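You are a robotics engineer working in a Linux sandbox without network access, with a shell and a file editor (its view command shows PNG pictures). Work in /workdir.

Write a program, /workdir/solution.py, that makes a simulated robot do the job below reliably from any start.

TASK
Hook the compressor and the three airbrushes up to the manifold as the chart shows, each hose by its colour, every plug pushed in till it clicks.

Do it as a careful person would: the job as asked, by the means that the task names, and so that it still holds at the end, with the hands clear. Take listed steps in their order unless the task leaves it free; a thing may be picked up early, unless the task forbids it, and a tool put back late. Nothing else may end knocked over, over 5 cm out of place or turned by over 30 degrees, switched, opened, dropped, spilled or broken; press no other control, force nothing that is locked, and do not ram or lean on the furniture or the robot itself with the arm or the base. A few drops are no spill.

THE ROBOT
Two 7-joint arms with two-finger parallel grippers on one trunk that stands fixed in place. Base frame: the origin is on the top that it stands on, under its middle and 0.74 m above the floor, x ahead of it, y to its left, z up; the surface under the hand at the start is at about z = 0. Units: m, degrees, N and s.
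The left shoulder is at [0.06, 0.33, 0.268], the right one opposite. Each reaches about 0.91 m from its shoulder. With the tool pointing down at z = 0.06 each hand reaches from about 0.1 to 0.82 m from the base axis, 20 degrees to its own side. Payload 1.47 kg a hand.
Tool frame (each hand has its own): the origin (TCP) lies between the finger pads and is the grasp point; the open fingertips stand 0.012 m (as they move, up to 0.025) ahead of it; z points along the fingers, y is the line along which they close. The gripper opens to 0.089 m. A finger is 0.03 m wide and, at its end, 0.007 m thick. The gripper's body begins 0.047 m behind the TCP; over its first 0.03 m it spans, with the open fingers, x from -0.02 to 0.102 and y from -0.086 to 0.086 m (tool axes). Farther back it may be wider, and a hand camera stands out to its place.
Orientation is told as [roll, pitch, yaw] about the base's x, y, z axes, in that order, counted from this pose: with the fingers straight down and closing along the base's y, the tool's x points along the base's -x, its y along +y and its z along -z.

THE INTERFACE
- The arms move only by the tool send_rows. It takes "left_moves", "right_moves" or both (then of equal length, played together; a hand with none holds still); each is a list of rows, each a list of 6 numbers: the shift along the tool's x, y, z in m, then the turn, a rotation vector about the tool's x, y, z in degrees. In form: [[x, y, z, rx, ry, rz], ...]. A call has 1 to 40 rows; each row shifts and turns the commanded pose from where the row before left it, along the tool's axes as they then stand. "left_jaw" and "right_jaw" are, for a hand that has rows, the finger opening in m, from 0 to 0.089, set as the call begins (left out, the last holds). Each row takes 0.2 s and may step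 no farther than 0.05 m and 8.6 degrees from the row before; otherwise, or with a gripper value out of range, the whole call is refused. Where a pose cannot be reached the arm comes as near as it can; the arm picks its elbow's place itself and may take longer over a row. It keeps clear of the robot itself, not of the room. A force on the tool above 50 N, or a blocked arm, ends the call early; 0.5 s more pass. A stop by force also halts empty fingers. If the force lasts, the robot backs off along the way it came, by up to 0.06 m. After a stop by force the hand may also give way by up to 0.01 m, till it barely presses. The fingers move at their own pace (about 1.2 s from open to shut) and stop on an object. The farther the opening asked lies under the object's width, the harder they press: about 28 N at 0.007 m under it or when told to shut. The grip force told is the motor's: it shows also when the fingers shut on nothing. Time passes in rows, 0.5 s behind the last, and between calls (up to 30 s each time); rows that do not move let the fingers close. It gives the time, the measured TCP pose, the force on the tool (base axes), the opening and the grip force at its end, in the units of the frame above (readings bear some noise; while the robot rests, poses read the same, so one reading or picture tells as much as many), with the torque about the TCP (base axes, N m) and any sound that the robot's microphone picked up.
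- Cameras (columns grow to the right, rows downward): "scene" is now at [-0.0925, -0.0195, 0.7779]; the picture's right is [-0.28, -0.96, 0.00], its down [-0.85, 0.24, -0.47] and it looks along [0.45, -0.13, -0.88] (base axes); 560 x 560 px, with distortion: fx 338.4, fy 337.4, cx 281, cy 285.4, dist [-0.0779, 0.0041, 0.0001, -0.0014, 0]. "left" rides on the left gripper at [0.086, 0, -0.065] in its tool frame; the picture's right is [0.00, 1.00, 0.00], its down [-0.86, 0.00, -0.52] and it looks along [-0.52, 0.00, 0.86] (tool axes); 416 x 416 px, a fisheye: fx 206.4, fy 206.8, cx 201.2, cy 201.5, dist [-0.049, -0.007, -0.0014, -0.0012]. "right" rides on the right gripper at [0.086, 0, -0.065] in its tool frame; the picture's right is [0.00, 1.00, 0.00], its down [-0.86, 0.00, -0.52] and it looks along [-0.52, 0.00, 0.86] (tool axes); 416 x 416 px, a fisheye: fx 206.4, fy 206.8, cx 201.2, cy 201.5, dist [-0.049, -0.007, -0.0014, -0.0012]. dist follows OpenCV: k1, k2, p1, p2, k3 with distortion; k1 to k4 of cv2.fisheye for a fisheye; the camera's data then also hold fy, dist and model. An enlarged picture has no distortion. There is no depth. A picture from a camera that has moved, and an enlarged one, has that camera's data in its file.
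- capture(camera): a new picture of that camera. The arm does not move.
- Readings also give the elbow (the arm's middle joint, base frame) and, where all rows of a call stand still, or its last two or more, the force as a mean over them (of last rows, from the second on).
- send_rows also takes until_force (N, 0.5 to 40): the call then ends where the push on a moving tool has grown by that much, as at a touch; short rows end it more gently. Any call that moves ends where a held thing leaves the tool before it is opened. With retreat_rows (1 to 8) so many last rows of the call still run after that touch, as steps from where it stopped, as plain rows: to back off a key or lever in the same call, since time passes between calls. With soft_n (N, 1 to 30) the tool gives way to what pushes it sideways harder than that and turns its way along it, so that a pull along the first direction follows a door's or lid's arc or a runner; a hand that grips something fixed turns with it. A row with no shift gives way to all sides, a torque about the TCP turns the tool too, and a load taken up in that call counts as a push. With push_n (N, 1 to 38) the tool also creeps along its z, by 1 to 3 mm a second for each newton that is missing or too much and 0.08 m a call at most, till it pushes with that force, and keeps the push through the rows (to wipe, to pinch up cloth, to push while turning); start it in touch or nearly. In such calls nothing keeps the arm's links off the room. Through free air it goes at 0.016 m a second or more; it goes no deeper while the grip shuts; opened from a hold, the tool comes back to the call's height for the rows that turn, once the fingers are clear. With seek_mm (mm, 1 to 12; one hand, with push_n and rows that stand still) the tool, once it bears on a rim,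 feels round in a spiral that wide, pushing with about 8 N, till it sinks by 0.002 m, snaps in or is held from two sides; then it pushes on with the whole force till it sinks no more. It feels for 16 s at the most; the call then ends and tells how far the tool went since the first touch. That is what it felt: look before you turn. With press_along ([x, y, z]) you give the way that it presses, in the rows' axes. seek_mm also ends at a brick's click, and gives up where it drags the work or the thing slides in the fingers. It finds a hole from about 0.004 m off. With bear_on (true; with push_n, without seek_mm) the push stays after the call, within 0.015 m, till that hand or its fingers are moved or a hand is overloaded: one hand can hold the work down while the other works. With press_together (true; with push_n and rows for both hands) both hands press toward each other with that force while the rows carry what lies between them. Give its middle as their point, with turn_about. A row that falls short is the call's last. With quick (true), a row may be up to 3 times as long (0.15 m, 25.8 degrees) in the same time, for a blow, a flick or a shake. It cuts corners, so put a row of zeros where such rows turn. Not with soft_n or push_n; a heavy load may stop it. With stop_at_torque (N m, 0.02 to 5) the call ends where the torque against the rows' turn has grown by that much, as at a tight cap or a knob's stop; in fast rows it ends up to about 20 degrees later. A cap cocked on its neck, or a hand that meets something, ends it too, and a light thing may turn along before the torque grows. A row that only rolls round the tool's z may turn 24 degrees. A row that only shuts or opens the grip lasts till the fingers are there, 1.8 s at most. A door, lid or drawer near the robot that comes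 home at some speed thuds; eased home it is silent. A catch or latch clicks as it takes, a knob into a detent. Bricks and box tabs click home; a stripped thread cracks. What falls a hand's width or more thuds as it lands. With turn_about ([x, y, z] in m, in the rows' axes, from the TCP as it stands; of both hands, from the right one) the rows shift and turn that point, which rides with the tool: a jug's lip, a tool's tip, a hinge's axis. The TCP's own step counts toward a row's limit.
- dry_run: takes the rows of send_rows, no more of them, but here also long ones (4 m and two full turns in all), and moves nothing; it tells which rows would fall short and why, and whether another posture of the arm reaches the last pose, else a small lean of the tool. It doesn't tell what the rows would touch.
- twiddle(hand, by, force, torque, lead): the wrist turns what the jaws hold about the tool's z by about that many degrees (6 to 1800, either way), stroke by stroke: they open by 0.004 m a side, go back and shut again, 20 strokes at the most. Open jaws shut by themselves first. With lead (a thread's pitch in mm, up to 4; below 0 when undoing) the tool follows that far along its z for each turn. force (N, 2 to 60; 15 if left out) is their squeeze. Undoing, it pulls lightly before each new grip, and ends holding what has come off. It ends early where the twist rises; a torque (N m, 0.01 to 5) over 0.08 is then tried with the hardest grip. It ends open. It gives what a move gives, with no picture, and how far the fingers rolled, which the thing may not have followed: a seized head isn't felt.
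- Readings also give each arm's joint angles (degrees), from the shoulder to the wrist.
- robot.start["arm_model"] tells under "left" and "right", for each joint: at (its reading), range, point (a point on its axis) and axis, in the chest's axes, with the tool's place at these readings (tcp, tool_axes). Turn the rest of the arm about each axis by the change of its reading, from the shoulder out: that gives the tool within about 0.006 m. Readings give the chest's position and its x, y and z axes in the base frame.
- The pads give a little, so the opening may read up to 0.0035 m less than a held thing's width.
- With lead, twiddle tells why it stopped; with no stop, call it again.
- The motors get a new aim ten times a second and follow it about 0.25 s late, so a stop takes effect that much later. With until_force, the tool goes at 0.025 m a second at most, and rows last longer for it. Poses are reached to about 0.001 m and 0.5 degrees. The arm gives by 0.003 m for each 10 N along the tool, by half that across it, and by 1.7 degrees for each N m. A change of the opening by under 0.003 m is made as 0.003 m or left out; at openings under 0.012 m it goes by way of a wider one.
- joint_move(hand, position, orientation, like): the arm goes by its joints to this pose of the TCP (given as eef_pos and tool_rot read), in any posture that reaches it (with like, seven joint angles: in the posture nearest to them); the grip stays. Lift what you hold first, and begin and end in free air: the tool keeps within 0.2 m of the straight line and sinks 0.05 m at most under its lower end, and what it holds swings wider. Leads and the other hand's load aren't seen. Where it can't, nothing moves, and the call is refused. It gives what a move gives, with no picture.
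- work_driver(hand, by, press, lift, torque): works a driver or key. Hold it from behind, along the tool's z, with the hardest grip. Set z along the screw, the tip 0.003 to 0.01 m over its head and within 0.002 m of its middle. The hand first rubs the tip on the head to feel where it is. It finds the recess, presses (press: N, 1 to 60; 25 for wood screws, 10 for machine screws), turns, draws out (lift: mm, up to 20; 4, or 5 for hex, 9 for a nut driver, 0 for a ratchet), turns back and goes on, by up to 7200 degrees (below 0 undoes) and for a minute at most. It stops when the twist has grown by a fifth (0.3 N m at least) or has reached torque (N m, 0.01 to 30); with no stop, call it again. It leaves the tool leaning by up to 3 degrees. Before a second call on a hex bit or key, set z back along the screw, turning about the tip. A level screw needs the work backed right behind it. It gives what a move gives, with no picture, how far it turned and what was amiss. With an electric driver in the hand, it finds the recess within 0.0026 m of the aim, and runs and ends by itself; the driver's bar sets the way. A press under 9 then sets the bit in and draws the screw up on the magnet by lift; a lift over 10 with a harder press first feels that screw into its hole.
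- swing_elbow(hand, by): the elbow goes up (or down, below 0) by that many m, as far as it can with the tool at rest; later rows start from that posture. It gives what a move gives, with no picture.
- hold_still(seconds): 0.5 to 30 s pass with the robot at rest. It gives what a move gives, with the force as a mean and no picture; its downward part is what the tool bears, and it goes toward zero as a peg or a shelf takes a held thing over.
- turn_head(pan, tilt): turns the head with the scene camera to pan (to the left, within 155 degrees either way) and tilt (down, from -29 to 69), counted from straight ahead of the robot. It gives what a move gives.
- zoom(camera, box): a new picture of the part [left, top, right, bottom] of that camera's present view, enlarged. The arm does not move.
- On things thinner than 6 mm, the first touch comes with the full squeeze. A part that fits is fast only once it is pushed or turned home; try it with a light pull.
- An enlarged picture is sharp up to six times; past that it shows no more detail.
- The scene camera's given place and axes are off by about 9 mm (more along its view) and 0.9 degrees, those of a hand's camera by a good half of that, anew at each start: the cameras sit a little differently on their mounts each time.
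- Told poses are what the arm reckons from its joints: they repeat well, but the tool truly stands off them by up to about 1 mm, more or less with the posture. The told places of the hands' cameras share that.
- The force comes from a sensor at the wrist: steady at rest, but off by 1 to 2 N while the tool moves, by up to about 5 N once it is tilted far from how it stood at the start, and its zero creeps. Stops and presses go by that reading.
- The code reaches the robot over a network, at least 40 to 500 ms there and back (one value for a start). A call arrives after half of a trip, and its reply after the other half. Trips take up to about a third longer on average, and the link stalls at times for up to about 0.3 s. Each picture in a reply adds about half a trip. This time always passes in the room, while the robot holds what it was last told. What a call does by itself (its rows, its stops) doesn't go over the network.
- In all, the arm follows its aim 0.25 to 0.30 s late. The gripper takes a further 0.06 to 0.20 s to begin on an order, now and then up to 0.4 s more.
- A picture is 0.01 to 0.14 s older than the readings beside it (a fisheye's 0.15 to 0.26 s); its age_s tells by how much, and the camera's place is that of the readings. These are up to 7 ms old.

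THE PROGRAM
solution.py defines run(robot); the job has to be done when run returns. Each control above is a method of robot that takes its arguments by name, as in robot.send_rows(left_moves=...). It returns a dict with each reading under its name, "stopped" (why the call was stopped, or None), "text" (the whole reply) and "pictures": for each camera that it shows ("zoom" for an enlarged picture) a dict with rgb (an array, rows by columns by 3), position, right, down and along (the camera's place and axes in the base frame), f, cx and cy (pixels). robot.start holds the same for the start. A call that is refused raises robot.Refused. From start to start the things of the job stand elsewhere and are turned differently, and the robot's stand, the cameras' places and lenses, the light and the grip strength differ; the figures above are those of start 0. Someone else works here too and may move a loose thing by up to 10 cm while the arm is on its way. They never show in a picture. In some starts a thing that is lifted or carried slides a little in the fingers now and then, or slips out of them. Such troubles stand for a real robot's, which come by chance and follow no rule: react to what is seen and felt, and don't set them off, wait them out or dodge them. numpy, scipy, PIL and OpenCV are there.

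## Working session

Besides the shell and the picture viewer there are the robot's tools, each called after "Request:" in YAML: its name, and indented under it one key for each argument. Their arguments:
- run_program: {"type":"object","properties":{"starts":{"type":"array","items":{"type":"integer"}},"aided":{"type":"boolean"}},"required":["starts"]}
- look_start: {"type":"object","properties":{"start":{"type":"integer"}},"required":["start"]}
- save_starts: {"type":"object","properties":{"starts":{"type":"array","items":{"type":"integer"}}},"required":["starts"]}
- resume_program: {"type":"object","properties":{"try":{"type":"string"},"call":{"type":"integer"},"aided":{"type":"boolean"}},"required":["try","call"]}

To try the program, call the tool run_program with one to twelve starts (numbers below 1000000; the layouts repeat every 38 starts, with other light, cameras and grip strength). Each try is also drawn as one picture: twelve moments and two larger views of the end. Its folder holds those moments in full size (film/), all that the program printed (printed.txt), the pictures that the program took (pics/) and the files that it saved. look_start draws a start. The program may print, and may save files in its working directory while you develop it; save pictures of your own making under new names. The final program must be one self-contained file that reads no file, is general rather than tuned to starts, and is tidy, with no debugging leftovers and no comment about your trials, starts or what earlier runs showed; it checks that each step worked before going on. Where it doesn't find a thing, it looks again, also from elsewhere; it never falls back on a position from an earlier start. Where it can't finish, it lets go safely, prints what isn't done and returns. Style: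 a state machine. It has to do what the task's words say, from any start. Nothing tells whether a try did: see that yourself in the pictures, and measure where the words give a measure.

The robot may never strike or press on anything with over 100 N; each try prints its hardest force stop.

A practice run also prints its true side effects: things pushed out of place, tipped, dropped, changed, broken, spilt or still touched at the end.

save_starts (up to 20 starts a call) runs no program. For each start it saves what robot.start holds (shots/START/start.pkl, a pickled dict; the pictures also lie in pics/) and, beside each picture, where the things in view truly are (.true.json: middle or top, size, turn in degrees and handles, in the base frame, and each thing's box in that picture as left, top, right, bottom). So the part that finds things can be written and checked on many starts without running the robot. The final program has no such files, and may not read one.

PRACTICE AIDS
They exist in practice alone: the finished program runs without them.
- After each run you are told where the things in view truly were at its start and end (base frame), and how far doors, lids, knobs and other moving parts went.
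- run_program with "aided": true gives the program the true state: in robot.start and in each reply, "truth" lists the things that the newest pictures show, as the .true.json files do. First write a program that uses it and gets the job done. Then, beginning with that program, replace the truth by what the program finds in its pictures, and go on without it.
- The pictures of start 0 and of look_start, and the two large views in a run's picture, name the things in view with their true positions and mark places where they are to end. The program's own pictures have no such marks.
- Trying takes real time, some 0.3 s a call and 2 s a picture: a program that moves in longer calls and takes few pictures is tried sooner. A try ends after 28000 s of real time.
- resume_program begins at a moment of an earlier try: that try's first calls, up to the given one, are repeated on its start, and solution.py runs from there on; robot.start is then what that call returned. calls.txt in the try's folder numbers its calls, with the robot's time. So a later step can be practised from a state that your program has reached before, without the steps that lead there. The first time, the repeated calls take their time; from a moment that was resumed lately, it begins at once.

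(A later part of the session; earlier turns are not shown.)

Request:
run_program:
  starts: [0,1]
  aided: true

```text
start 0: the program ran to its end; ended at 649 s after 578 calls; force stops 0; side effects: none; picture: runs/015_start0/film.png
truly, at the start (base frame, m): black airbrush hose middle [0.306, -0.003, 0.006]; black hose plug middle [0.404, 0.192, 0.007], turned -17.0 degrees; black hose plug middle [0.151, -0.157, 0.008], turned -64.0 degrees; pink airbrush hose middle [0.333, -0.123, 0.004]; pink hose plug middle [0.299, 0.171, 0.007], turned 7.0 degrees; pink hose plug middle [0.369, -0.417, 0.007], turned 2.0 degrees; blue airbrush hose middle [0.327, -0.283, 0.005]; blue hose plug middle [0.395, 0.005, 0.007], turned -9.0 degrees; blue hose plug middle [0.291, -0.575, 0.007], turned 6.0 degrees; teal airbrush hose middle [0.202, -0.104, 0.003]; teal hose plug middle [0.185, 0.239, 0.007], turned 3.0 degrees; teal hose plug middle [0.219, -0.447, 0.007], turned 3.0 degrees; pink airbrush middle [0.468, -0.27, 0.103], turned -90.0 degrees; blue airbrush middle [0.468, -0.355, 0.103], turned -90.0 degrees; hook-up chart middle [0.608, -0.23, 0.188], turned -93.0 degrees; teal airbrush middle [0.468, -0.44, 0.103], turned -90.0 degrees
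truly, at the end (base frame, m): black airbrush hose middle [0.341, 0.067, 0.02]; black hose plug middle [0.514, 0.131, 0.055], turned -89.0 degrees; black hose plug middle [0.284, -0.116, 0.008], turned -171.0 degrees; pink airbrush hose middle [0.293, -0.154, 0.041]; pink hose plug middle [0.414, -0.085, 0.055], turned -87.0 degrees; pink hose plug middle [0.414, -0.27, 0.093], turned -89.0 degrees; blue airbrush hose middle [0.276, -0.218, 0.048]; blue hose plug middle [0.414, -0.145, 0.055], turned -91.0 degrees; blue hose plug middle [0.414, -0.355, 0.093], turned 91.0 degrees; teal airbrush hose middle [0.223, -0.21, 0.01]; teal hose plug middle [0.414, -0.025, 0.054], turned -85.0 degrees; teal hose plug middle [0.226, -0.524, 0.007], turned 13.0 degrees; teal airbrush middle [0.468, -0.44, 0.103], turned -90.0 degrees; blue airbrush middle [0.468, -0.355, 0.103], turned -90.0 degrees; pink airbrush middle [0.468, -0.27, 0.103], turned -90.0 degrees; hook-up chart middle [0.608, -0.23, 0.188], turned -93.0 degrees
0.003] -144 seen
fetch: the fingers came down on something 0.0354
  manifold IN: plug [ 0.175 -0.122] yaw -135 clutter 0.22 True
  port 1: plug [0.186 0.237] yaw 92 clutter 0.00 False
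  teal airbrush: plug [ 0.222 -0.447] yaw -84 clutter 0.02 False
  fetch manifold IN right at [ 0.26  -0.037] -123 length 0.121 to [0.32  0.103] -123 seen
  hose width 0.0047
  manifold IN: plug [ 0.293 -0.15 ] yaw -90 clutter 0.43 True
  port 1: plug [0.186 0.237] yaw 92 clutter 0.00 False
  teal airbrush: plug [ 0.222 -0.448] yaw -84 clutter 0.02 False
  fetch manifold IN right at [ 0.3   -0.061] -94 length 0.089 to [0.34  0.039] -109 seen
  hose width 0.0047
  port 1: plug [0.186 0.237] yaw 92 clutter 0.00 False
  teal airbrush: plug [ 0.222 -0.448] yaw -84 clutter 0.02 False
  manifold IN: plug [ 0.28  -0.132] yaw -82 clutter 0.29 True
  fetch port 1 right at [0.192 0.18 ] -265 length 0.057 to [0.232 0.06 ] -265 seen
  hose width 0.0047
  port 1: plug [0.229 0.121] yaw 89 clutter 0.00 True
  picked port 1 0.0148 clutter 0.00
    fit -3.4 -0.1 -0.1 | 0.3 -0.5 s0.83 free -2.3 -0.0 -1.1 | 0.2 0.2 s0.87 hole -1.2 0.8 l0.77 at 423.3 -24.9 TRUE -3.8 -0.1 -0.2 y-1 t89
    push 5.6/6 9.3/9 10.4/16 []
    push 11.8/24 15.9/26 ['snap']
port 1: the teal plug is in
  manifold IN: plug [ 0.279 -0.132] yaw -81 clutter 0.30 True
  fetch teal airbrush left at [ 0.171 -0.187] 260 length 0.169 to [ 0.231 -0.067] 305 unseen
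fetch: joint_move was refused: it found no way there; nothing moved
  manifold IN: plug [ 0.278 -0.132] yaw -81 clutter 0.31 True
  fetch teal airbrush left at [ 0.171 -0.187] 260 length 0.169 to [ 0.231 -0.067] 305 unseen
fetch: joint_move was refused: it found no way there; nothing moved
  manifold IN: plug [ 0.278 -0.132] yaw -81 clutter 0.31 True
  fetch teal airbrush left at [ 0.171 -0.187] 260 length 0.169 to [ 0.231 -0.067] 305 unseen
fetch: joint_move was refused: it found no way there; nothing moved
  manifold IN: plug [ 0.278 -0.132] yaw -81 clutter 0.31 True
  fetch manifold IN right at [ 0.278 -0.067] -97 length 0.065 to [0.278 0.033] -142 seen
fetch: the fingers came down on something 0.0294
  manifold IN: plug [ 0.282 -0.132] yaw -80 clutter 0.25 True
  fetch manifold IN right at [ 0.282 -0.012] -89 length 0.121 to [0.322 0.088] -134 seen
  hose width 0.0051
  fetch manifold IN right at [ 0.285 -0.022] -89 length 0.097 to [0.325 0.058] -134 unseen
fetch: the fingers came down on something 0.0335
Not done: no plug has clicked into manifold IN, teal airbrush

start 1: the program ran to its end; ended at 908 s after 590 calls; force stops 0; side effects: none; picture: runs/015_start1/film.png
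truly, at the start (base frame, m): black airbrush hose middle [0.429, 0.076, 0.004]; black hose plug middle [0.384, 0.294, 0.007], turned 12.0 degrees; black hose plug middle [0.475, -0.142, 0.007], turned 12.0 degrees; pink airbrush hose middle [0.412, -0.163, 0.004]; pink hose plug middle [0.43, 0.135, 0.008], turned -13.0 degrees; pink hose plug middle [0.4, -0.461, 0.007], turned -3.0 degrees; blue airbrush hose middle [0.336, 0.008, 0.004]; blue hose plug middle [0.299, 0.304, 0.007], turned 7.0 degrees; blue hose plug middle [0.375, -0.287, 0.007], turned 7.0 degrees; teal airbrush hose middle [0.22, -0.134, 0.003]; teal hose plug middle [0.277, 0.205, 0.007], turned -10.0 degrees; teal hose plug middle [0.163, -0.472, 0.007], turned -10.0 degrees; blue airbrush middle [0.518, -0.305, 0.103], turned -90.0 degrees; pink airbrush middle [0.518, -0.22, 0.103], turned -90.0 degrees; teal airbrush middle [0.518, -0.39, 0.103], turned -90.0 degrees; bench compressor middle [0.581, 0.221, 0.061], turned -85.0 degrees
truly, at the end (base frame, m): black airbrush hose middle [0.367, 0.174, 0.028]; black hose plug middle [0.475, 0.211, 0.055], turned -83.0 degrees; black hose plug middle [0.464, 0.085, 0.055], turned 90.0 degrees; pink airbrush hose middle [0.317, -0.138, 0.037]; pink hose plug middle [0.464, -0.035, 0.055], turned -89.0 degrees; pink hose plug middle [0.464, -0.22, 0.093], turned 93.0 degrees; blue airbrush hose middle [0.317, -0.202, 0.039]; blue hose plug middle [0.464, -0.095, 0.055], turned -88.0 degrees; blue hose plug middle [0.464, -0.305, 0.092], turned 93.0 degrees; teal airbrush hose middle [0.319, -0.179, 0.041]; teal hose plug middle [0.464, 0.025, 0.055], turned -87.0 degrees; teal hose plug middle [0.464, -0.39, 0.093], turned 89.0 degrees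; teal airbrush middle [0.518, -0.39, 0.103], turned -90.0 degrees; blue airbrush middle [0.518, -0.305, 0.103], turned -90.0 degrees; pink airbrush middle [0.518, -0.22, 0.103], turned -90.0 degrees; bench compressor middle [0.581, 0.221, 0.061], turned -85.0 degrees
2 0.4 -0.6 y-0 t90
    push 6.3/7 10.5/10 11.4/16 []
    push 16.4/15 ['snap']
blue airbrush: the blue plug is in
  manifold IN: plug [ 0.479 -0.116] yaw -53 clutter 0.60 False
  teal airbrush: plug [ 0.168 -0.472] yaw -90 clutter 0.01 False
  fetch manifold IN right at [0.37  0.032] -60 length 0.185 to [0.33  0.212] -105 seen
fetch: the fingers came down on something 0.0315
  manifold IN: plug [ 0.479 -0.116] yaw -54 clutter 0.60 False
  teal airbrush: plug [ 0.168 -0.473] yaw -88 clutter 0.01 False
  fetch manifold IN right at [0.367 0.039] -63 length 0.193 to [0.367 0.239] -108 seen
  hose width 0.0053
  manifold IN: plug [ 0.327 -0.04 ] yaw -80 clutter 0.17 True
  teal airbrush: plug [ 0.169 -0.473] yaw -87 clutter 0.02 False
  fetch manifold IN right at [0.317 0.049] -84 length 0.089 to [0.317 0.089] -129 seen
  hose width 0.0053
  teal airbrush: plug [ 0.169 -0.473] yaw -88 clutter 0.02 False
  manifold IN: plug [ 0.305 -0.005] yaw -76 clutter 0.03 True
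pick: the fingers came down on something 0.0320
  teal airbrush: plug [ 0.17  -0.473] yaw -87 clutter 0.03 False
  fetch teal airbrush left at [ 0.172 -0.185] 269 length 0.289 to [ 0.252 -0.145] 284 seen
  hose width 0.0048
  teal airbrush: plug [ 0.234 -0.283] yaw -53 clutter 0.00 False
  fetch teal airbrush left at [ 0.164 -0.175] 301 length 0.129 to [ 0.304 -0.255] 286 seen
fetch: the left arm finds no way
recover: the left arm finds no way
  teal airbrush: plug [ 0.255 -0.303] yaw -50 clutter 0.00 False
  fetch manifold IN right at [0.259 0.101] -97 length 0.073 to [0.259 0.141] -142 seen
  hose width 0.0048
  manifold IN: plug [0.185 0.052] yaw -112 clutter 0.00 True
  picked manifold IN 0.0148 clutter 0.02
    fit -4.8 -0.0 -0.1 | -0.0 -0.5 s0.63 free -2.4 -0.1 -2.5 | -0.4 1.7 s0.87 hole -2.1 2.2 l0.75 at 472.0 84.8 TRUE -4.2 0.6 -0.4 y-0 t90
    push 6.1/4 10.8/9 11.2/13 11.4/13 12.1/16 []
    push 16.9/17 ['snap']
manifold IN: the black plug is in
  teal airbrush: plug [ 0.255 -0.304] yaw -47 clutter 0.00 False
  fetch teal airbrush left at [ 0.15  -0.172] 296 length 0.169 to [ 0.29  -0.232] 296 seen
  hose width 0.0048
  teal airbrush: plug [ 0.364 -0.383] yaw -42 clutter 0.00 True
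  picked teal airbrush 0.0148 clutter 0.05
    fit -4.6 -0.2 -0.1 | -0.3 -1.0 s0.80 free -4.2 -0.2 -0.5 | -0.3 -0.9 s0.80 hole -3.2 -0.0 l0.73 at 472.2 -390.4 TRUE -3.2 0.9 -0.5 y-0 t90
    push 5.7/6 10.0/12 10.5/15 []
    push 12.4/27 16.6/30 ['snap']
teal airbrush: the teal plug is in
All plugs have clicked in.
```

```bash
cd /workdir; grep -v "^    push\|^    fit" runs/015_start0/printed.txt | cut -c1-130 | sed -n 1,48p; ls runs/015_start0/pics | wc -l; grep -n "zoom\|capture" runs/015_start0/calls.txt | tail -n 30 | cut -c1-120
```

```text
survey: the left camera doesn't find the row of 4 sockets
survey: the left camera doesn't find the row of 4 sockets
  compressor: plug [0.403 0.19 ] yaw 72 clutter 0.01 True
  picked compressor 0.0148 clutter 0.00
  regrip [0. 0. 0.] 0.008313800664042867
  hold 105 [-26.  15.  -0.] 0.02625101964030932
compressor: the black plug is in
  manifold IN: plug [ 0.174 -0.133] yaw -131 clutter 0.22 True
  port 3: plug [0.395 0.004] yaw 81 clutter 0.03 False
  port 2: plug [0.299 0.169] yaw 98 clutter 0.00 True
  picked port 2 0.0148 clutter 0.00
port 2: the pink plug is in
  manifold IN: plug [ 0.175 -0.129] yaw -139 clutter 0.19 True
  port 3: plug [0.395 0.008] yaw 71 clutter 0.08 False
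  port 1: plug [0.186 0.236] yaw 92 clutter 0.00 False
  pink airbrush: plug [ 0.338 -0.388] yaw -97 clutter 0.01 True
  picked pink airbrush 0.0148 clutter 0.00
pink airbrush: the pink plug is in
  manifold IN: plug [ 0.175 -0.129] yaw -138 clutter 0.18 True
  port 3: plug [ 0.385 -0.007] yaw 57 clutter 0.00 False
  port 1: plug [0.186 0.236] yaw 92 clutter 0.00 False
  blue airbrush: plug [ 0.296 -0.576] yaw -84 clutter 0.00 True
  picked blue airbrush 0.0148 clutter 0.01
blue airbrush: the blue plug is in
  manifold IN: plug [ 0.175 -0.13 ] yaw -141 clutter 0.18 True
  port 3: plug [ 0.364 -0.01 ] yaw 59 clutter 0.00 True
  picked port 3 0.0152 clutter 0.00
port 3: the blue plug is in
  manifold IN: plug [ 0.177 -0.13 ] yaw -141 clutter 0.18 True
  port 1: plug [0.186 0.237] yaw 92 clutter 0.00 False
  teal airbrush: plug [ 0.221 -0.448] yaw -84 clutter 0.01 False
  fetch manifold IN right at [ 0.223 -0.097] -144 length 0.057 to [0.323 0.003] -144 seen
fetch: the fingers came down on something 0.0354
  manifold IN: plug [ 0.175 -0.122] yaw -135 clutter 0.22 True
  port 1: plug [0.186 0.237] yaw 92 clutter 0.00 False
  teal airbrush: plug [ 0.222 -0.447] yaw -84 clutter 0.02 False
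  fetch manifold IN right at [ 0.26  -0.037] -123 length 0.121 to [0.32  0.103] -123 seen
  hose width 0.0047
  manifold IN: plug [ 0.293 -0.15 ] yaw -90 clutter 0.43 True
  port 1: plug [0.186 0.237] yaw 92 clutter 0.00 False
  teal airbrush: plug [ 0.222 -0.448] yaw -84 clutter 0.02 False
  fetch manifold IN right at [ 0.3   -0.061] -94 length 0.089 to [0.34  0.039] -109 seen
  hose width 0.0047
  port 1: plug [0.186 0.237] yaw 92 clutter 0.00 False
  teal airbrush: plug [ 0.222 -0.448] yaw -84 clutter 0.02 False
  manifold IN: plug [ 0.28  -0.132] yaw -82 clutter 0.29 True
  fetch port 1 right at [0.192 0.18 ] -265 length 0.057 to [0.232 0.06 ] -265 seen
  hose width 0.0047
344
493:493 558.8 s zoom
494:494 559.1 s zoom
495:495 559.2 s zoom
496:496 559.3 s zoom
497:497 559.6 s zoom
498:498 559.7 s zoom
506:506 574.6 s capture
507:507 574.7 s zoom
508:508 575.0 s zoom
509:509 575.1 s zoom
510:510 575.2 s zoom
511:511 575.5 s zoom
512:512 575.6 s zoom
517:517 581.5 s zoom
526:526 594.1 s capture
527:527 594.2 s zoom
528:528 594.5 s zoom
529:529 594.6 s zoom
530:530 594.7 s zoom
531:531 595.0 s zoom
532:532 595.1 s zoom
538:538 602.8 s zoom
554:554 626.7 s capture
555:555 626.8 s zoom
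556:556 627.0 s zoom
557:557 627.2 s zoom
558:558 627.3 s zoom
559:559 627.6 s zoom
560:560 627.6 s zoom
566:566 635.3 s zoom
```

```bash
cd /workdir && ls && wc -l src/*.py dev/*.py && cat build.sh && cat src/a_geometry.py
```

```text
__pycache__
build.sh
dev
pics
runs
shots
solution.py
src
start0
v
   265 src/a_geometry.py
    96 src/b_colour.py
   138 src/c_fixtures.py
   172 src/d_plugs.py
   239 src/e_robot.py
    68 src/f_bench.py
   464 src/g_job.py
    91 dev/base.py
    87 dev/collect1.py
    95 dev/collect2.py
    14 dev/data.py
    23 dev/debug.py
    35 dev/explore1.py
    35 dev/explore2.py
    41 dev/explore3.py
    47 dev/explore4.py
    39 dev/explore5.py
    22 dev/explore6.py
    16 dev/explore7.py
    40 dev/fit1.py
    81 dev/fit_finger.py
    35 dev/hold_search.py
    35 dev/hold_search2.py
    20 dev/hue_stats.py
    21 dev/kin0.py
     8 dev/t_chart0.py
    17 dev/t_find.py
    19 dev/t_fing.py
    11 dev/t_fing0.py
     8 dev/t_fix.py
    26 dev/t_geo.py
     9 dev/t_holes.py
    24 dev/t_label.py
    24 dev/t_plug.py
    20 dev/t_plug2.py
    12 dev/t_reach.py
    13 dev/t_trace.py
    10 dev/util.py
  2420 total
#!/bin/bash
cd /workdir; cat src/[a-z]_*.py "$@" > solution.py; python3 -m py_compile solution.py
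"""Hooks a compressor and three airbrushes up to a manifold, as the chart on the bench shows."""
import collections
import contextlib
import copy
import functools
import itertools
import math

import cv2
import numpy as np
from scipy import ndimage
from scipy.optimize import least_squares
from scipy.spatial.transform import Rotation

HANDS = ("left", "right")
UP = np.array([0.0, 0.0, 1.0])
TOOL_DOWN = np.diag([-1.0, 1.0, -1.0])


# ---------------------------------------------------------------- geometry

def unit(v):
    v = np.asarray(v, float)
    return v / np.linalg.norm(v, axis=-1, keepdims=True)


def heading(yaw):
    angle = np.radians(yaw)
    return np.stack([np.cos(angle), np.sin(angle), 0 * angle], -1)


def yaw_of(v):
    return math.degrees(math.atan2(v[1], v[0]))


def wrap(angle, middle=0.0):
    return (angle - middle + 180.0) % 360.0 - 180.0 + middle


def level_axes(yaw):
    """Rows: the heading, the way to its left, and up."""
    return np.array([heading(yaw), heading(yaw + 90), UP])


def turn(vector):
    """Matrix of a rotation vector given in radians."""
    return cv2.Rodrigues(np.asarray(vector, float))[0]


def tool_axes(roll=0.0, pitch=0.0, yaw=0.0):
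    return Rotation.from_euler("xyz", [roll, pitch, yaw], degrees=True).as_matrix() @ TOOL_DOWN


def tool_angles(axes):
    return Rotation.from_matrix(axes @ TOOL_DOWN).as_euler("xyz", degrees=True)


class Pose(collections.namedtuple("Pose", "place yaw lean", defaults=[np.zeros(3)])):
    """A tool pose: the fingers point down at a yaw that counts whole turns, then lean by a rotation vector."""

    @property
    def axes(self):
        return turn(np.radians(self.lean)) @ tool_axes(yaw=self.yaw)

    def shifted(self, shift):
        return self._replace(place=self.place + shift)

    def at_height(self, z):
        return self.shifted((z - self.place[2]) * UP)

    def toward(self, other, share):
        return Pose(*(mine + share * (theirs - mine) for mine, theirs in zip(self, other)))


class View:
    """A picture with the camera that took it."""

    def __init__(self, picture):
        self.rgb = picture.get("rgb")
        self.place = np.array(picture["position"], float)
        u, _, vt = np.linalg.svd(np.array([picture["right"], picture["down"], picture["along"]], float).T)
        self.axes = u @ vt
        self.focal = np.array([picture["f"], picture.get("fy", picture["f"])], float)
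        self.centre = np.array([picture["cx"], picture["cy"]], float)
        self.model = picture.get("model")
        self.dist = np.array(picture.get("dist", ()), float)

    def paint(self):
        return paint_of(self.rgb)

    def moved(self, rotation, shift):
        """The same picture, with the camera carried by x -> rotation x + shift."""
        other = copy.copy(self)
        other.place = rotation @ self.place + shift
        other.axes = rotation @ self.axes
        return other

    def project(self, points):
        c = (np.asarray(points, float) - self.place) @ self.axes
        if self.model == "fisheye":
            r = np.hypot(c[..., 0], c[..., 1]) + 1e-12
            t = np.arctan2(r, c[..., 2])
            gain = t * np.polyval(np.r_[self.dist[::-1], 1.0], t * t) / r
            return c[..., :2] * gain[..., None] * self.focal + self.centre
        x, y = (c[..., i] / np.maximum(c[..., 2], 1e-4) for i in (0, 1))
        if self.dist.size:
            k1, k2, p1, p2, k3 = self.dist
            r2 = np.minimum(x * x + y * y, 3.0)
            gain = 1 + r2 * (k1 + r2 * (k2 + r2 * k3))
            x, y = (x * gain + 2 * p1 * x * y + p2 * (r2 + 2 * x * x),
                    y * gain + p1 * (r2 + 2 * y * y) + 2 * p2 * x * y)
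        return np.stack([x, y], -1) * self.focal + self.centre

    def rays(self, pixels):
        pixels = np.asarray(pixels, float)
        flat = ((pixels - self.centre) / self.focal).reshape(-1, 1, 2)
        if self.model == "fisheye":
            flat = cv2.fisheye.undistortPoints(flat, np.eye(3), self.dist)
        elif self.dist.size:
            flat = cv2.undistortPoints(flat, np.eye(3), self.dist)
        rays = unit(np.c_[flat.reshape(-1, 2), np.ones(len(flat))]) @ self.axes.T
        return rays.reshape(pixels.shape[:-1] + (3,))

    def at_height(self, pixels, z):
        rays = self.rays(pixels)
        return self.place + rays * ((z - self.place[2]) / rays[..., 2])[..., None]

    def shows(self, points, layers):
        """The paint at these points; nought where the picture doesn't reach."""
        return sample(self.paint[..., layers], self.project(points))

    def covers(self, points):
        pixels = self.project(points)
        return np.all((pixels > 1) & (pixels < len(self.rgb) - 2), -1)

    def scale(self, points):
        """Pixels to the metre at these points."""
        depth = (np.asarray(points) - self.place) @ self.axes[:, 2]
        return self.focal[0] / np.where(depth > 1e-3, depth, np.inf)


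class Chain:
    """Kinematics of one arm."""

    def __init__(self, model, chest):
        self.zero = np.radians(model["at"])
        self.limits = np.array(model["range"], float)
        self.points = np.array(model["point"]) + chest
        self.axes = unit(model["axis"])
        self.tcp = np.array(model["tcp"]) + chest
        self.tool = np.array(model["tool_axes"]).T
        self.side = np.sign(self.points[0, 1])
        self.shoulder = self.points[1]

    def frames(self, joints):
        """Point and axis of each joint, and the tool's place and axes."""
        rotation, shift = np.eye(3), np.zeros(3)
        points, axes = np.empty((7, 3)), np.empty((7, 3))
        for i, angle in enumerate(np.radians(joints) - self.zero):
            points[i] = rotation @ self.points[i] + shift
            axes[i] = rotation @ self.axes[i]
            rotation = rotation @ turn(self.axes[i] * angle)
            shift = points[i] - rotation @ self.points[i]
        return points, axes, rotation @ self.tcp + shift, rotation @ self.tool

    def solve(self, place, axes, seed, held):
        """Joint angles near the seed that reach the pose while one joint is held, or None."""
        joints = np.array(seed, float)
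        free = [i for i in range(7) if i != held]
        for _ in range(25):
            points, spins, tcp, tool = self.frames(joints)
            error = np.r_[place - tcp, 0.2 * cv2.Rodrigues(axes @ tool.T)[0].ravel()]
            if np.linalg.norm(error) < 5e-4:
                return joints
            jacobian = np.c_[np.cross(spins, tcp - points), 0.2 * spins].T[:, free]
            step = np.degrees(jacobian.T @ np.linalg.solve(jacobian @ jacobian.T + 1e-4 * np.eye(6), error))
            joints[free] += step * min(1.0, 25.0 / max(np.abs(step).max(), 1e-9))
        return None

    def postures(self, place, yaw, axes):
        """Postures that reach a pose, from the one with the elbow on top outward, each with its swing.

        The last joint counts the whole turn that the yaw tells, so it may lie beyond its range.
        """
        bearing = yaw_of(place - 0.25 * axes[:, 2] - self.shoulder)
        seed = [-self.side * bearing, 10.0, 0.0, 125.0, 0.0, 45.0, -180.0 + self.side * (yaw - bearing)]
        first = self.solve(place, axes, seed, 2)
        if first is None:
            return []
        found = [(0.0, first)]
        for way in (-1, 1):
            joints = first
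            for swing in range(10, 70, 10):
                joints = self.solve(place, axes, joints + np.eye(7)[6] * 10 * way, 6)
                if joints is None:
                    break
                found.append((swing, joints))
        return found

    def slack(self, joints):
        """Degrees left to the nearest joint limit."""
        return float(np.minimum(joints - self.limits[:, 0], self.limits[:, 1] - joints).min())

    def balls(self, joints):
        """Spheres (x, y, z, radius) that hold the arm from its shoulder to its flange."""
        points, axes, tcp, tool = self.frames(joints)
        shoulder, elbow, wrist, flange = points[1], points[3], points[4], points[6]
        balls = []
        for share, bulge in ((0.0, 0.075), (0.3, 0.07), (0.6, 0.02), (0.85, 0.0)):
            middle = shoulder + share * (points[2] - shoulder)
            balls += [np.r_[middle + sign * bulge * axes[1], 0.055] for sign in (-1, 1)]
        for share, bulge in ((0.0, 0.085), (0.2, 0.08), (0.4, 0.04), (0.6, 0.0), (0.8, 0.02), (1.0, 0.03)):
            middle = elbow + share * (wrist - elbow)
            spin = axes[3] if share < 0.5 else axes[5]
            balls += [np.r_[middle + sign * bulge * spin, 0.055] for sign in (-1, 1)]
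        balls += [np.r_[flange - back * tool[:, 2], 0.05] for back in (0.0, 0.05, 0.1)]
        return np.array(balls)


def tip_reach(opening):
    """How far the fingertips stand ahead of the TCP."""
    return math.sqrt(0.055 ** 2 - (opening / 2 - 0.009) ** 2) - 0.030


def gripper_balls(place, axes, opening):
    """Spheres (x, y, z, radius) that hold the gripper and its camera."""
    half, tip = opening / 2, tip_reach(opening)
    finger = [(x, half + 0.0035, tip - back, 0.0035) for x in (-0.0115, 0.0, 0.0115) for back in (0.0035, 0.015)]
    finger += [(x, half + out, tip - back, radius) for x in (-0.009, 0.009)
               for out, back, radius in ((0.007, 0.027, 0.007), (0.007, 0.038, 0.007),
                                         (0.016, 0.05, 0.009), (0.026, 0.061, 0.009))]
    finger += [(0.0, 0.036, -0.062, 0.02), (0.0, 0.02, -0.1, 0.036)]
    body = [(0.0, 0.0, -0.067, 0.022), (0.0, 0.0, -0.14, 0.042),
            (0.086, 0.0, -0.068, 0.022), (0.073, 0.0, -0.1, 0.018), (0.055, 0.0, -0.135, 0.018)]
    balls = np.array(finger + [(x, -y, z, r) for x, y, z, r in finger] + body)
    return np.c_[balls[:, :3] @ axes.T + place, balls[:, 3]]


class Box:
    """An upright box, given by its spans in a frame that is turned about the vertical."""

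    def __init__(self, origin, yaw, along, across, height):
        self.origin = np.array([origin[0], origin[1], 0.0])
        self.axes = level_axes(yaw).T
        self.low, self.high = np.array([along, across, height], float).T

    def distances(self, points):
        """How far the points lie outside; below nought for those within."""
        local = (points - self.origin) @ self.axes
        out = np.maximum(self.low - local, local - self.high)
        return np.linalg.norm(np.maximum(out, 0), axis=-1) + np.minimum(out.max(-1), 0)


def distances_to(boxes, points):
    return np.min([box.distances(points) for box in boxes], 0)


def least_gap(boxes, balls):
    return float((distances_to(boxes, balls[:, :3]) - balls[:, 3]).min())


def gap_between(balls, others):
    apart = np.linalg.norm(balls[:, None, :3] - others[None, :, :3], axis=2)
    return float((apart - balls[:, None, 3] - others[None, :, 3]).min())
```

```bash
cd /workdir && cat src/b_colour.py src/c_fixtures.py
```

```text
# ---------------------------------------------------------------- colours

BLACK, PINK, BLUE, TEAL, BRASS, LIGHT, WARM, DARK = range(8)
NAMES = ("black", "pink", "blue", "teal")
HUES = {PINK: (343, 18, 28), BLUE: (227, 12, 19), TEAL: (192, 16, 22), BRASS: (38, 18, 30)}


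def ramp(value, start, end):
    return np.clip((value - start) / (end - start), 0.0, 1.0)


def paint_of(rgb):
    """For each pixel how much it is of each hose colour and of brass, how light, warm and dark it is."""
    sample = rgb[::4, ::4].reshape(-1, 3).astype(np.float32) + 1
    top = sample.max(1)
    pale = (sample.min(1) > 0.55 * top) & (top > 60)
    white = np.median(sample[pale & (top >= np.median(top[pale]))], 0) if pale.any() else np.full(3, 160.0)
    even = (cv2.GaussianBlur(rgb.astype(np.float32), (0, 0), 0.6) / white).astype(np.float32)
    hue, depth, light = cv2.split(cv2.cvtColor(even, cv2.COLOR_RGB2HSV))
    vivid = ramp(depth, 0.3, 0.55) * ramp(depth * light, 0.05, 0.11)
    paint = np.empty(rgb.shape[:2] + (8,), np.float32)
    paint[..., BLACK] = ramp(light, 0.38, 0.24) * (1 - vivid)
    for layer, (middle, inner, outer) in HUES.items():
        paint[..., layer] = vivid * ramp(np.abs(wrap(hue - middle)), outer, inner)
    paint[..., LIGHT] = light
    paint[..., WARM] = (even[..., 0] - even[..., 2]) / (light + 0.1)
    paint[..., DARK] = 1 - np.sqrt(light)
    return paint


def sample(image, pixels):
    """Values of an image between its pixels; nought beyond its border."""
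    flat = np.asarray(pixels, np.float32).reshape(-1, 2)
    grid = np.resize(flat, (-(-len(flat) // 1024), 1024, 2))
    layers = image.reshape(image.shape[:2] + (-1,))
    values = [cv2.remap(np.ascontiguousarray(layers[..., i]), grid, None, cv2.INTER_LINEAR).ravel()[:len(flat)]
              for i in range(layers.shape[2])]
    return np.stack(values, -1).reshape(np.shape(pixels)[:-1] + image.shape[2:])


def grid(*spans):
    """All combinations of the spans' values, one to a row."""
    return np.stack(np.meshgrid(*spans, indexing="ij"), -1).reshape(-1, len(spans))


def span(reach, step):
    return np.arange(-reach, reach + step / 2, step)


def fit_outline(view, outline, guess, spread, shifts, blur):
    """Fits a thing's edges to a picture; gives its parameters and the share of the edges that were seen.

    outline(parameters) gives points on the edges, the way out of the thing at each, and the picture's layer
    that fades there. The first three parameters shift the thing; the best of the given shifts starts the fit,
    which then looks for the edges within blur metres.
    """
    def in_picture(parameters):
        points, out, layers = outline(parameters)
        pixels = view.project(points)
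        return points, pixels, unit(view.project(points + 1e-4 * out) - pixels), layers

    def along_normals(pixels, offsets):
        spots = pixels[..., None, :] + offsets[:, None] * normals[:, None]
        values = np.zeros(spots.shape[:-1], np.float32)
        for layer in set(layers):
            values[..., layers == layer, :] = sample(view.paint[..., layer], spots[..., layers == layer, :, :])
        return values

    def misfit(parameters):
        away = ((view.project(outline(parameters)[0]) - edges) * normals).sum(1) * seen / (scale * reach / 3)
        return np.r_[away / (1 + away ** 2) ** 0.35, (parameters - guess) / spread]

    guess = np.array(guess, float)
    fitted = guess.copy()
    points, _, normals, layers = in_picture(fitted)
    scale = view.scale(points.mean(0))
    inside_out = along_normals(view.project(points + shifts[:, None]), scale * blur * np.array([-0.6, 0.6]))
    fitted[:3] += shifts[(inside_out @ [1.0, -1.0]).sum(1).argmax()]
    for reach in (blur, blur / 2, blur / 3):
        _, pixels, normals, layers = in_picture(fitted)
        offsets = span(scale * reach + 1.5, 0.25)
        fade = -ndimage.gaussian_filter1d(along_normals(pixels, offsets), 4, axis=1, order=1)
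        seen = (fade.max(1) > 0.018) & (fade.argmax(1) % (len(offsets) - 1) > 0)
        edges = pixels + offsets[fade.argmax(1), None] * normals
        result = least_squares(misfit, fitted, x_scale=spread, max_nfev=15)
        fitted = result.x
    return fitted, float(np.mean(seen & (np.abs(result.fun[:len(seen)]) < 1.2)))


def polygon_edges(corners, pairs, normal, count):
    """Points along these edges, each with the way to its right as seen against the normal."""
    starts, ends = corners[pairs[:, 0]], corners[pairs[:, 1]]
    points = starts[:, None] + np.linspace(0.2, 0.8, count)[:, None] * (ends - starts)[:, None]
    return points.reshape(-1, 3), np.repeat(unit(np.cross(ends - starts, normal)), count, 0)


# ---------------------------------------------------------------- sockets, compressor and chart

PORT_HEIGHT, PORT_PITCH = 0.055, 0.06
BRUSH_HEIGHT, BRUSH_PITCH = 0.093, 0.085
LABEL_PLACE, LABEL_HALF = np.array([0.0224, 0.0, 0.0246]), np.array([0.0, 0.0428, 0.0111])
CHART_DEPTH, CHART_FOOT, CHART_LEAN, CHART_MARGIN = 0.13, 0.096, 0.386, 0.165
HOLE_LIKENESS = 0.33


def socket_likeness(view, mouths, yaw):
    """How much each place looks like a dark hole in a brass face."""
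    angles = np.arange(12) * math.pi / 6
    circle = np.outer(np.cos(angles), heading(yaw + 90)) + np.outer(np.sin(angles), UP)
    spots = np.r_[0.0015 * circle[::3], 0.0033 * circle, 0.0057 * circle]
    seen = view.shows(mouths[:, None] + spots, [LIGHT, WARM])
    (hole_light, hole_warm), (face_light, face_warm) = seen[:, :16].mean(1).T, seen[:, 16:].mean(1).T
    dullest = np.sort(seen[:, 16:, 1], 1)[:, :4].mean(1)
    return np.minimum(face_warm - hole_warm + 1 - hole_light / (face_light + 0.05), 4 * dullest) / 2


def find_hole(view, guess, yaw, radius):
    """The socket mouth at the guess's height that lies within the radius, and how like one it looks."""
    best = np.array(guess, float)
    for reach, step in ((radius, 0.001), (0.0015, 0.0002)):
        mouths = best + grid(span(reach, step), span(reach, step), [0.0])
        likeness = socket_likeness(view, mouths, yaw)
        best = mouths[likeness.argmax()]
    return np.average(mouths, 0, np.maximum(likeness - 0.97 * likeness.max(), 1e-9)), float(likeness.max())


def find_holes(view, height, yaw):
    """All socket mouths in a picture, each with its likeness, supposing that they lie at this height."""
    brass = view.paint[..., BRASS]
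    rows, columns = np.nonzero(ndimage.maximum_filter(brass, 9) * ndimage.uniform_filter(brass, 25) > 0.06)
    if not len(rows):
        return []
    mouths = view.at_height(np.c_[columns, rows].astype(float), height)
    likeness = socket_likeness(view, mouths, yaw)
    found = []
    while likeness.max() > 0.8 * HOLE_LIKENESS and len(found) < 12:
        mouth = mouths[likeness.argmax()]
        found.append(find_hole(view, mouth, yaw, 0.001))
        likeness[np.linalg.norm(mouths - mouth, axis=1) < 0.02] = 0
    return [hole for hole in found if hole[1] > HOLE_LIKENESS]


def find_row(views, count, height, pitch):
    """The mouths of so many sockets that stand in a row, from left to right, or None."""
    holes = [hole for view in views for hole in find_holes(view, height, 0.0)]
    mouths = np.array([mouth for mouth, _ in holes])
    best, row = 0.0, None
    for left, right in itertools.permutations(mouths, 2):
        line = left - right
        if abs(np.linalg.norm(line) / (pitch * (count - 1)) - 1) < 0.06 and abs(yaw_of(line) - 90) < 30:
            apart = np.linalg.norm(np.linspace(left, right, count)[:, None] - mouths, axis=2)
            likeness = sum(holes[i][1] for i in apart.argmin(1))
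            if apart.min(1).max() < 0.005 and likeness > best:
                best, row = likeness, mouths[apart.argmin(1)]
    return row


def camera_correction(camera, seen, true):
    """The turn and shift that make a camera which saw points at some places see them at their true ones."""
    rays = unit(seen - camera)

    def misfit(p):
        return np.r_[(unit(true - camera - p[:3]) - rays @ turn(p[3:]).T).ravel() / 0.0012, p[:3] / 0.007, p[3:] / 0.01]

    p = least_squares(misfit, np.zeros(6)).x
    return turn(p[3:]), camera + p[:3] - turn(p[3:]) @ camera


def label_contrast(view, middles, yaw):
    """How clearly the compressor's white label stands on teal at these places, facing this way."""
    corners = np.array([(0, -1, -1), (0, -1, 1), (0, 1, 1), (0, 1, -1)]) * LABEL_HALF @ level_axes(yaw)
    points, out = polygon_edges(corners, np.array([(0, 1), (1, 2), (2, 3), (3, 0)]), -heading(yaw), 12)
    outside, inside = (view.shows(middles[:, None] + points + 0.0012 * way, [TEAL, LIGHT]) for way in (out, -out))
    edges = ((outside - inside) @ [0.5, -0.5]).reshape(-1, 4, 12).mean(2)
    return np.minimum(edges.mean(1), 2 * edges.min(1) + 0.1)


def find_compressor(view):
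    """The mouth of the compressor's socket and the heading that leads into it, going by its label; or None."""
    body = cv2.morphologyEx(np.uint8(view.paint[..., TEAL] > 0.3), cv2.MORPH_OPEN, np.ones((3, 3)))
    pale = (view.paint[..., LIGHT] > 0.45) & (view.paint[..., :LIGHT].max(2) < 0.2)
    within = pale & cv2.morphologyEx(body, cv2.MORPH_CLOSE, np.ones((55, 55)))
    _, _, stats, patches = cv2.connectedComponentsWithStats(cv2.morphologyEx(within, cv2.MORPH_CLOSE, np.ones((7, 7))))
    largest = 1 + np.argsort(-stats[1:, cv2.CC_STAT_AREA])[:3]
    if not len(largest):
        return None
    middles, yaw = view.at_height(patches[largest], PORT_HEIGHT + LABEL_PLACE[2]), 0.0
    for reach, step, swing in ((0.009, 0.0015, span(75, 3)), (0.003, 0.0003, span(3, 0.5))):
        middles = (middles[:, None] + grid(span(reach, step), span(reach, step), [0.0])).reshape(-1, 3)
        contrast = np.array([label_contrast(view, middles, yaw + by) for by in swing])
        weights = np.maximum(contrast - 0.98 * contrast.max(), 1e-12)
        middles, yaw = np.average(middles, 0, weights.sum(0))[None], yaw + np.average(swing, 0, weights.sum(1))
    return (middles[0] - LABEL_PLACE @ level_axes(yaw), float(yaw)) if contrast.max() > 0.25 else None


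def teal_bodies(view):
    """Where thick teal things stand on the bench, the largest first."""
    thick = cv2.morphologyEx(np.uint8(view.paint[..., TEAL] > 0.4), cv2.MORPH_OPEN, np.ones((7, 7)))
    _, _, stats, middles = cv2.connectedComponentsWithStats(thick)
    return [view.at_height(middles[i], 0.06) for i in 1 + np.argsort(-stats[1:, cv2.CC_STAT_AREA])]


def brush_colours(view, mouths, yaw):
    """The colour of the handle above each airbrush socket, or None."""
    handle = grid([0.043], span(0.002, 0.002), np.linspace(0.05, 0.085, 8)) @ level_axes(yaw)
    seen = view.shows(mouths[:, None] + handle, [PINK, BLUE, TEAL]).mean(1)
    colours = [(PINK, BLUE, TEAL)[i] for i in seen.argmax(1)]
    return colours if seen.max(1).min() > 0.5 and len(set(colours)) == 3 else None


def read_chart(view, middle, yaw):
    """The colours of the lines that leave ports 1 to 3 on the chart, and a point on its left edge; or None.

    The chart leans back behind the given point. Each line is a U whose left leg hangs from its port.
    """
    height, across = grid(np.arange(0.3, 0.11, -0.001), -span(0.4, 0.001)).T
    board = np.c_[CHART_DEPTH + CHART_LEAN * (height - CHART_FOOT), across, height - middle[2]]
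    board = (middle + board @ level_axes(yaw)).reshape(-1, len(span(0.4, 0.001)), 3)
    legs = []
    for colour in (PINK, BLUE, TEAL):
        inked = cv2.morphologyEx(np.uint8(view.shows(board, colour) > 0.3), cv2.MORPH_CLOSE, np.ones((13, 13)))
        blots = cv2.dilate(cv2.morphologyEx(inked, cv2.MORPH_OPEN, np.ones((13, 13))), np.ones((15, 15)))
        stats = cv2.connectedComponentsWithStats(inked & ~blots)[2][1:]
        lines = stats[(stats[:, cv2.CC_STAT_WIDTH] > 40) & (stats[:, cv2.CC_STAT_HEIGHT] > 20)]
        if not len(lines):
            return None
        legs.append((lines[lines[:, cv2.CC_STAT_WIDTH].argmax(), cv2.CC_STAT_LEFT], colour))
    columns, colours = zip(*sorted(legs))
    steps = np.diff(columns)
    if steps.min() < 25 or steps.max() > 55:
        return None
    return list(colours), board[-1, columns[0]] + CHART_MARGIN * heading(yaw + 90)
```

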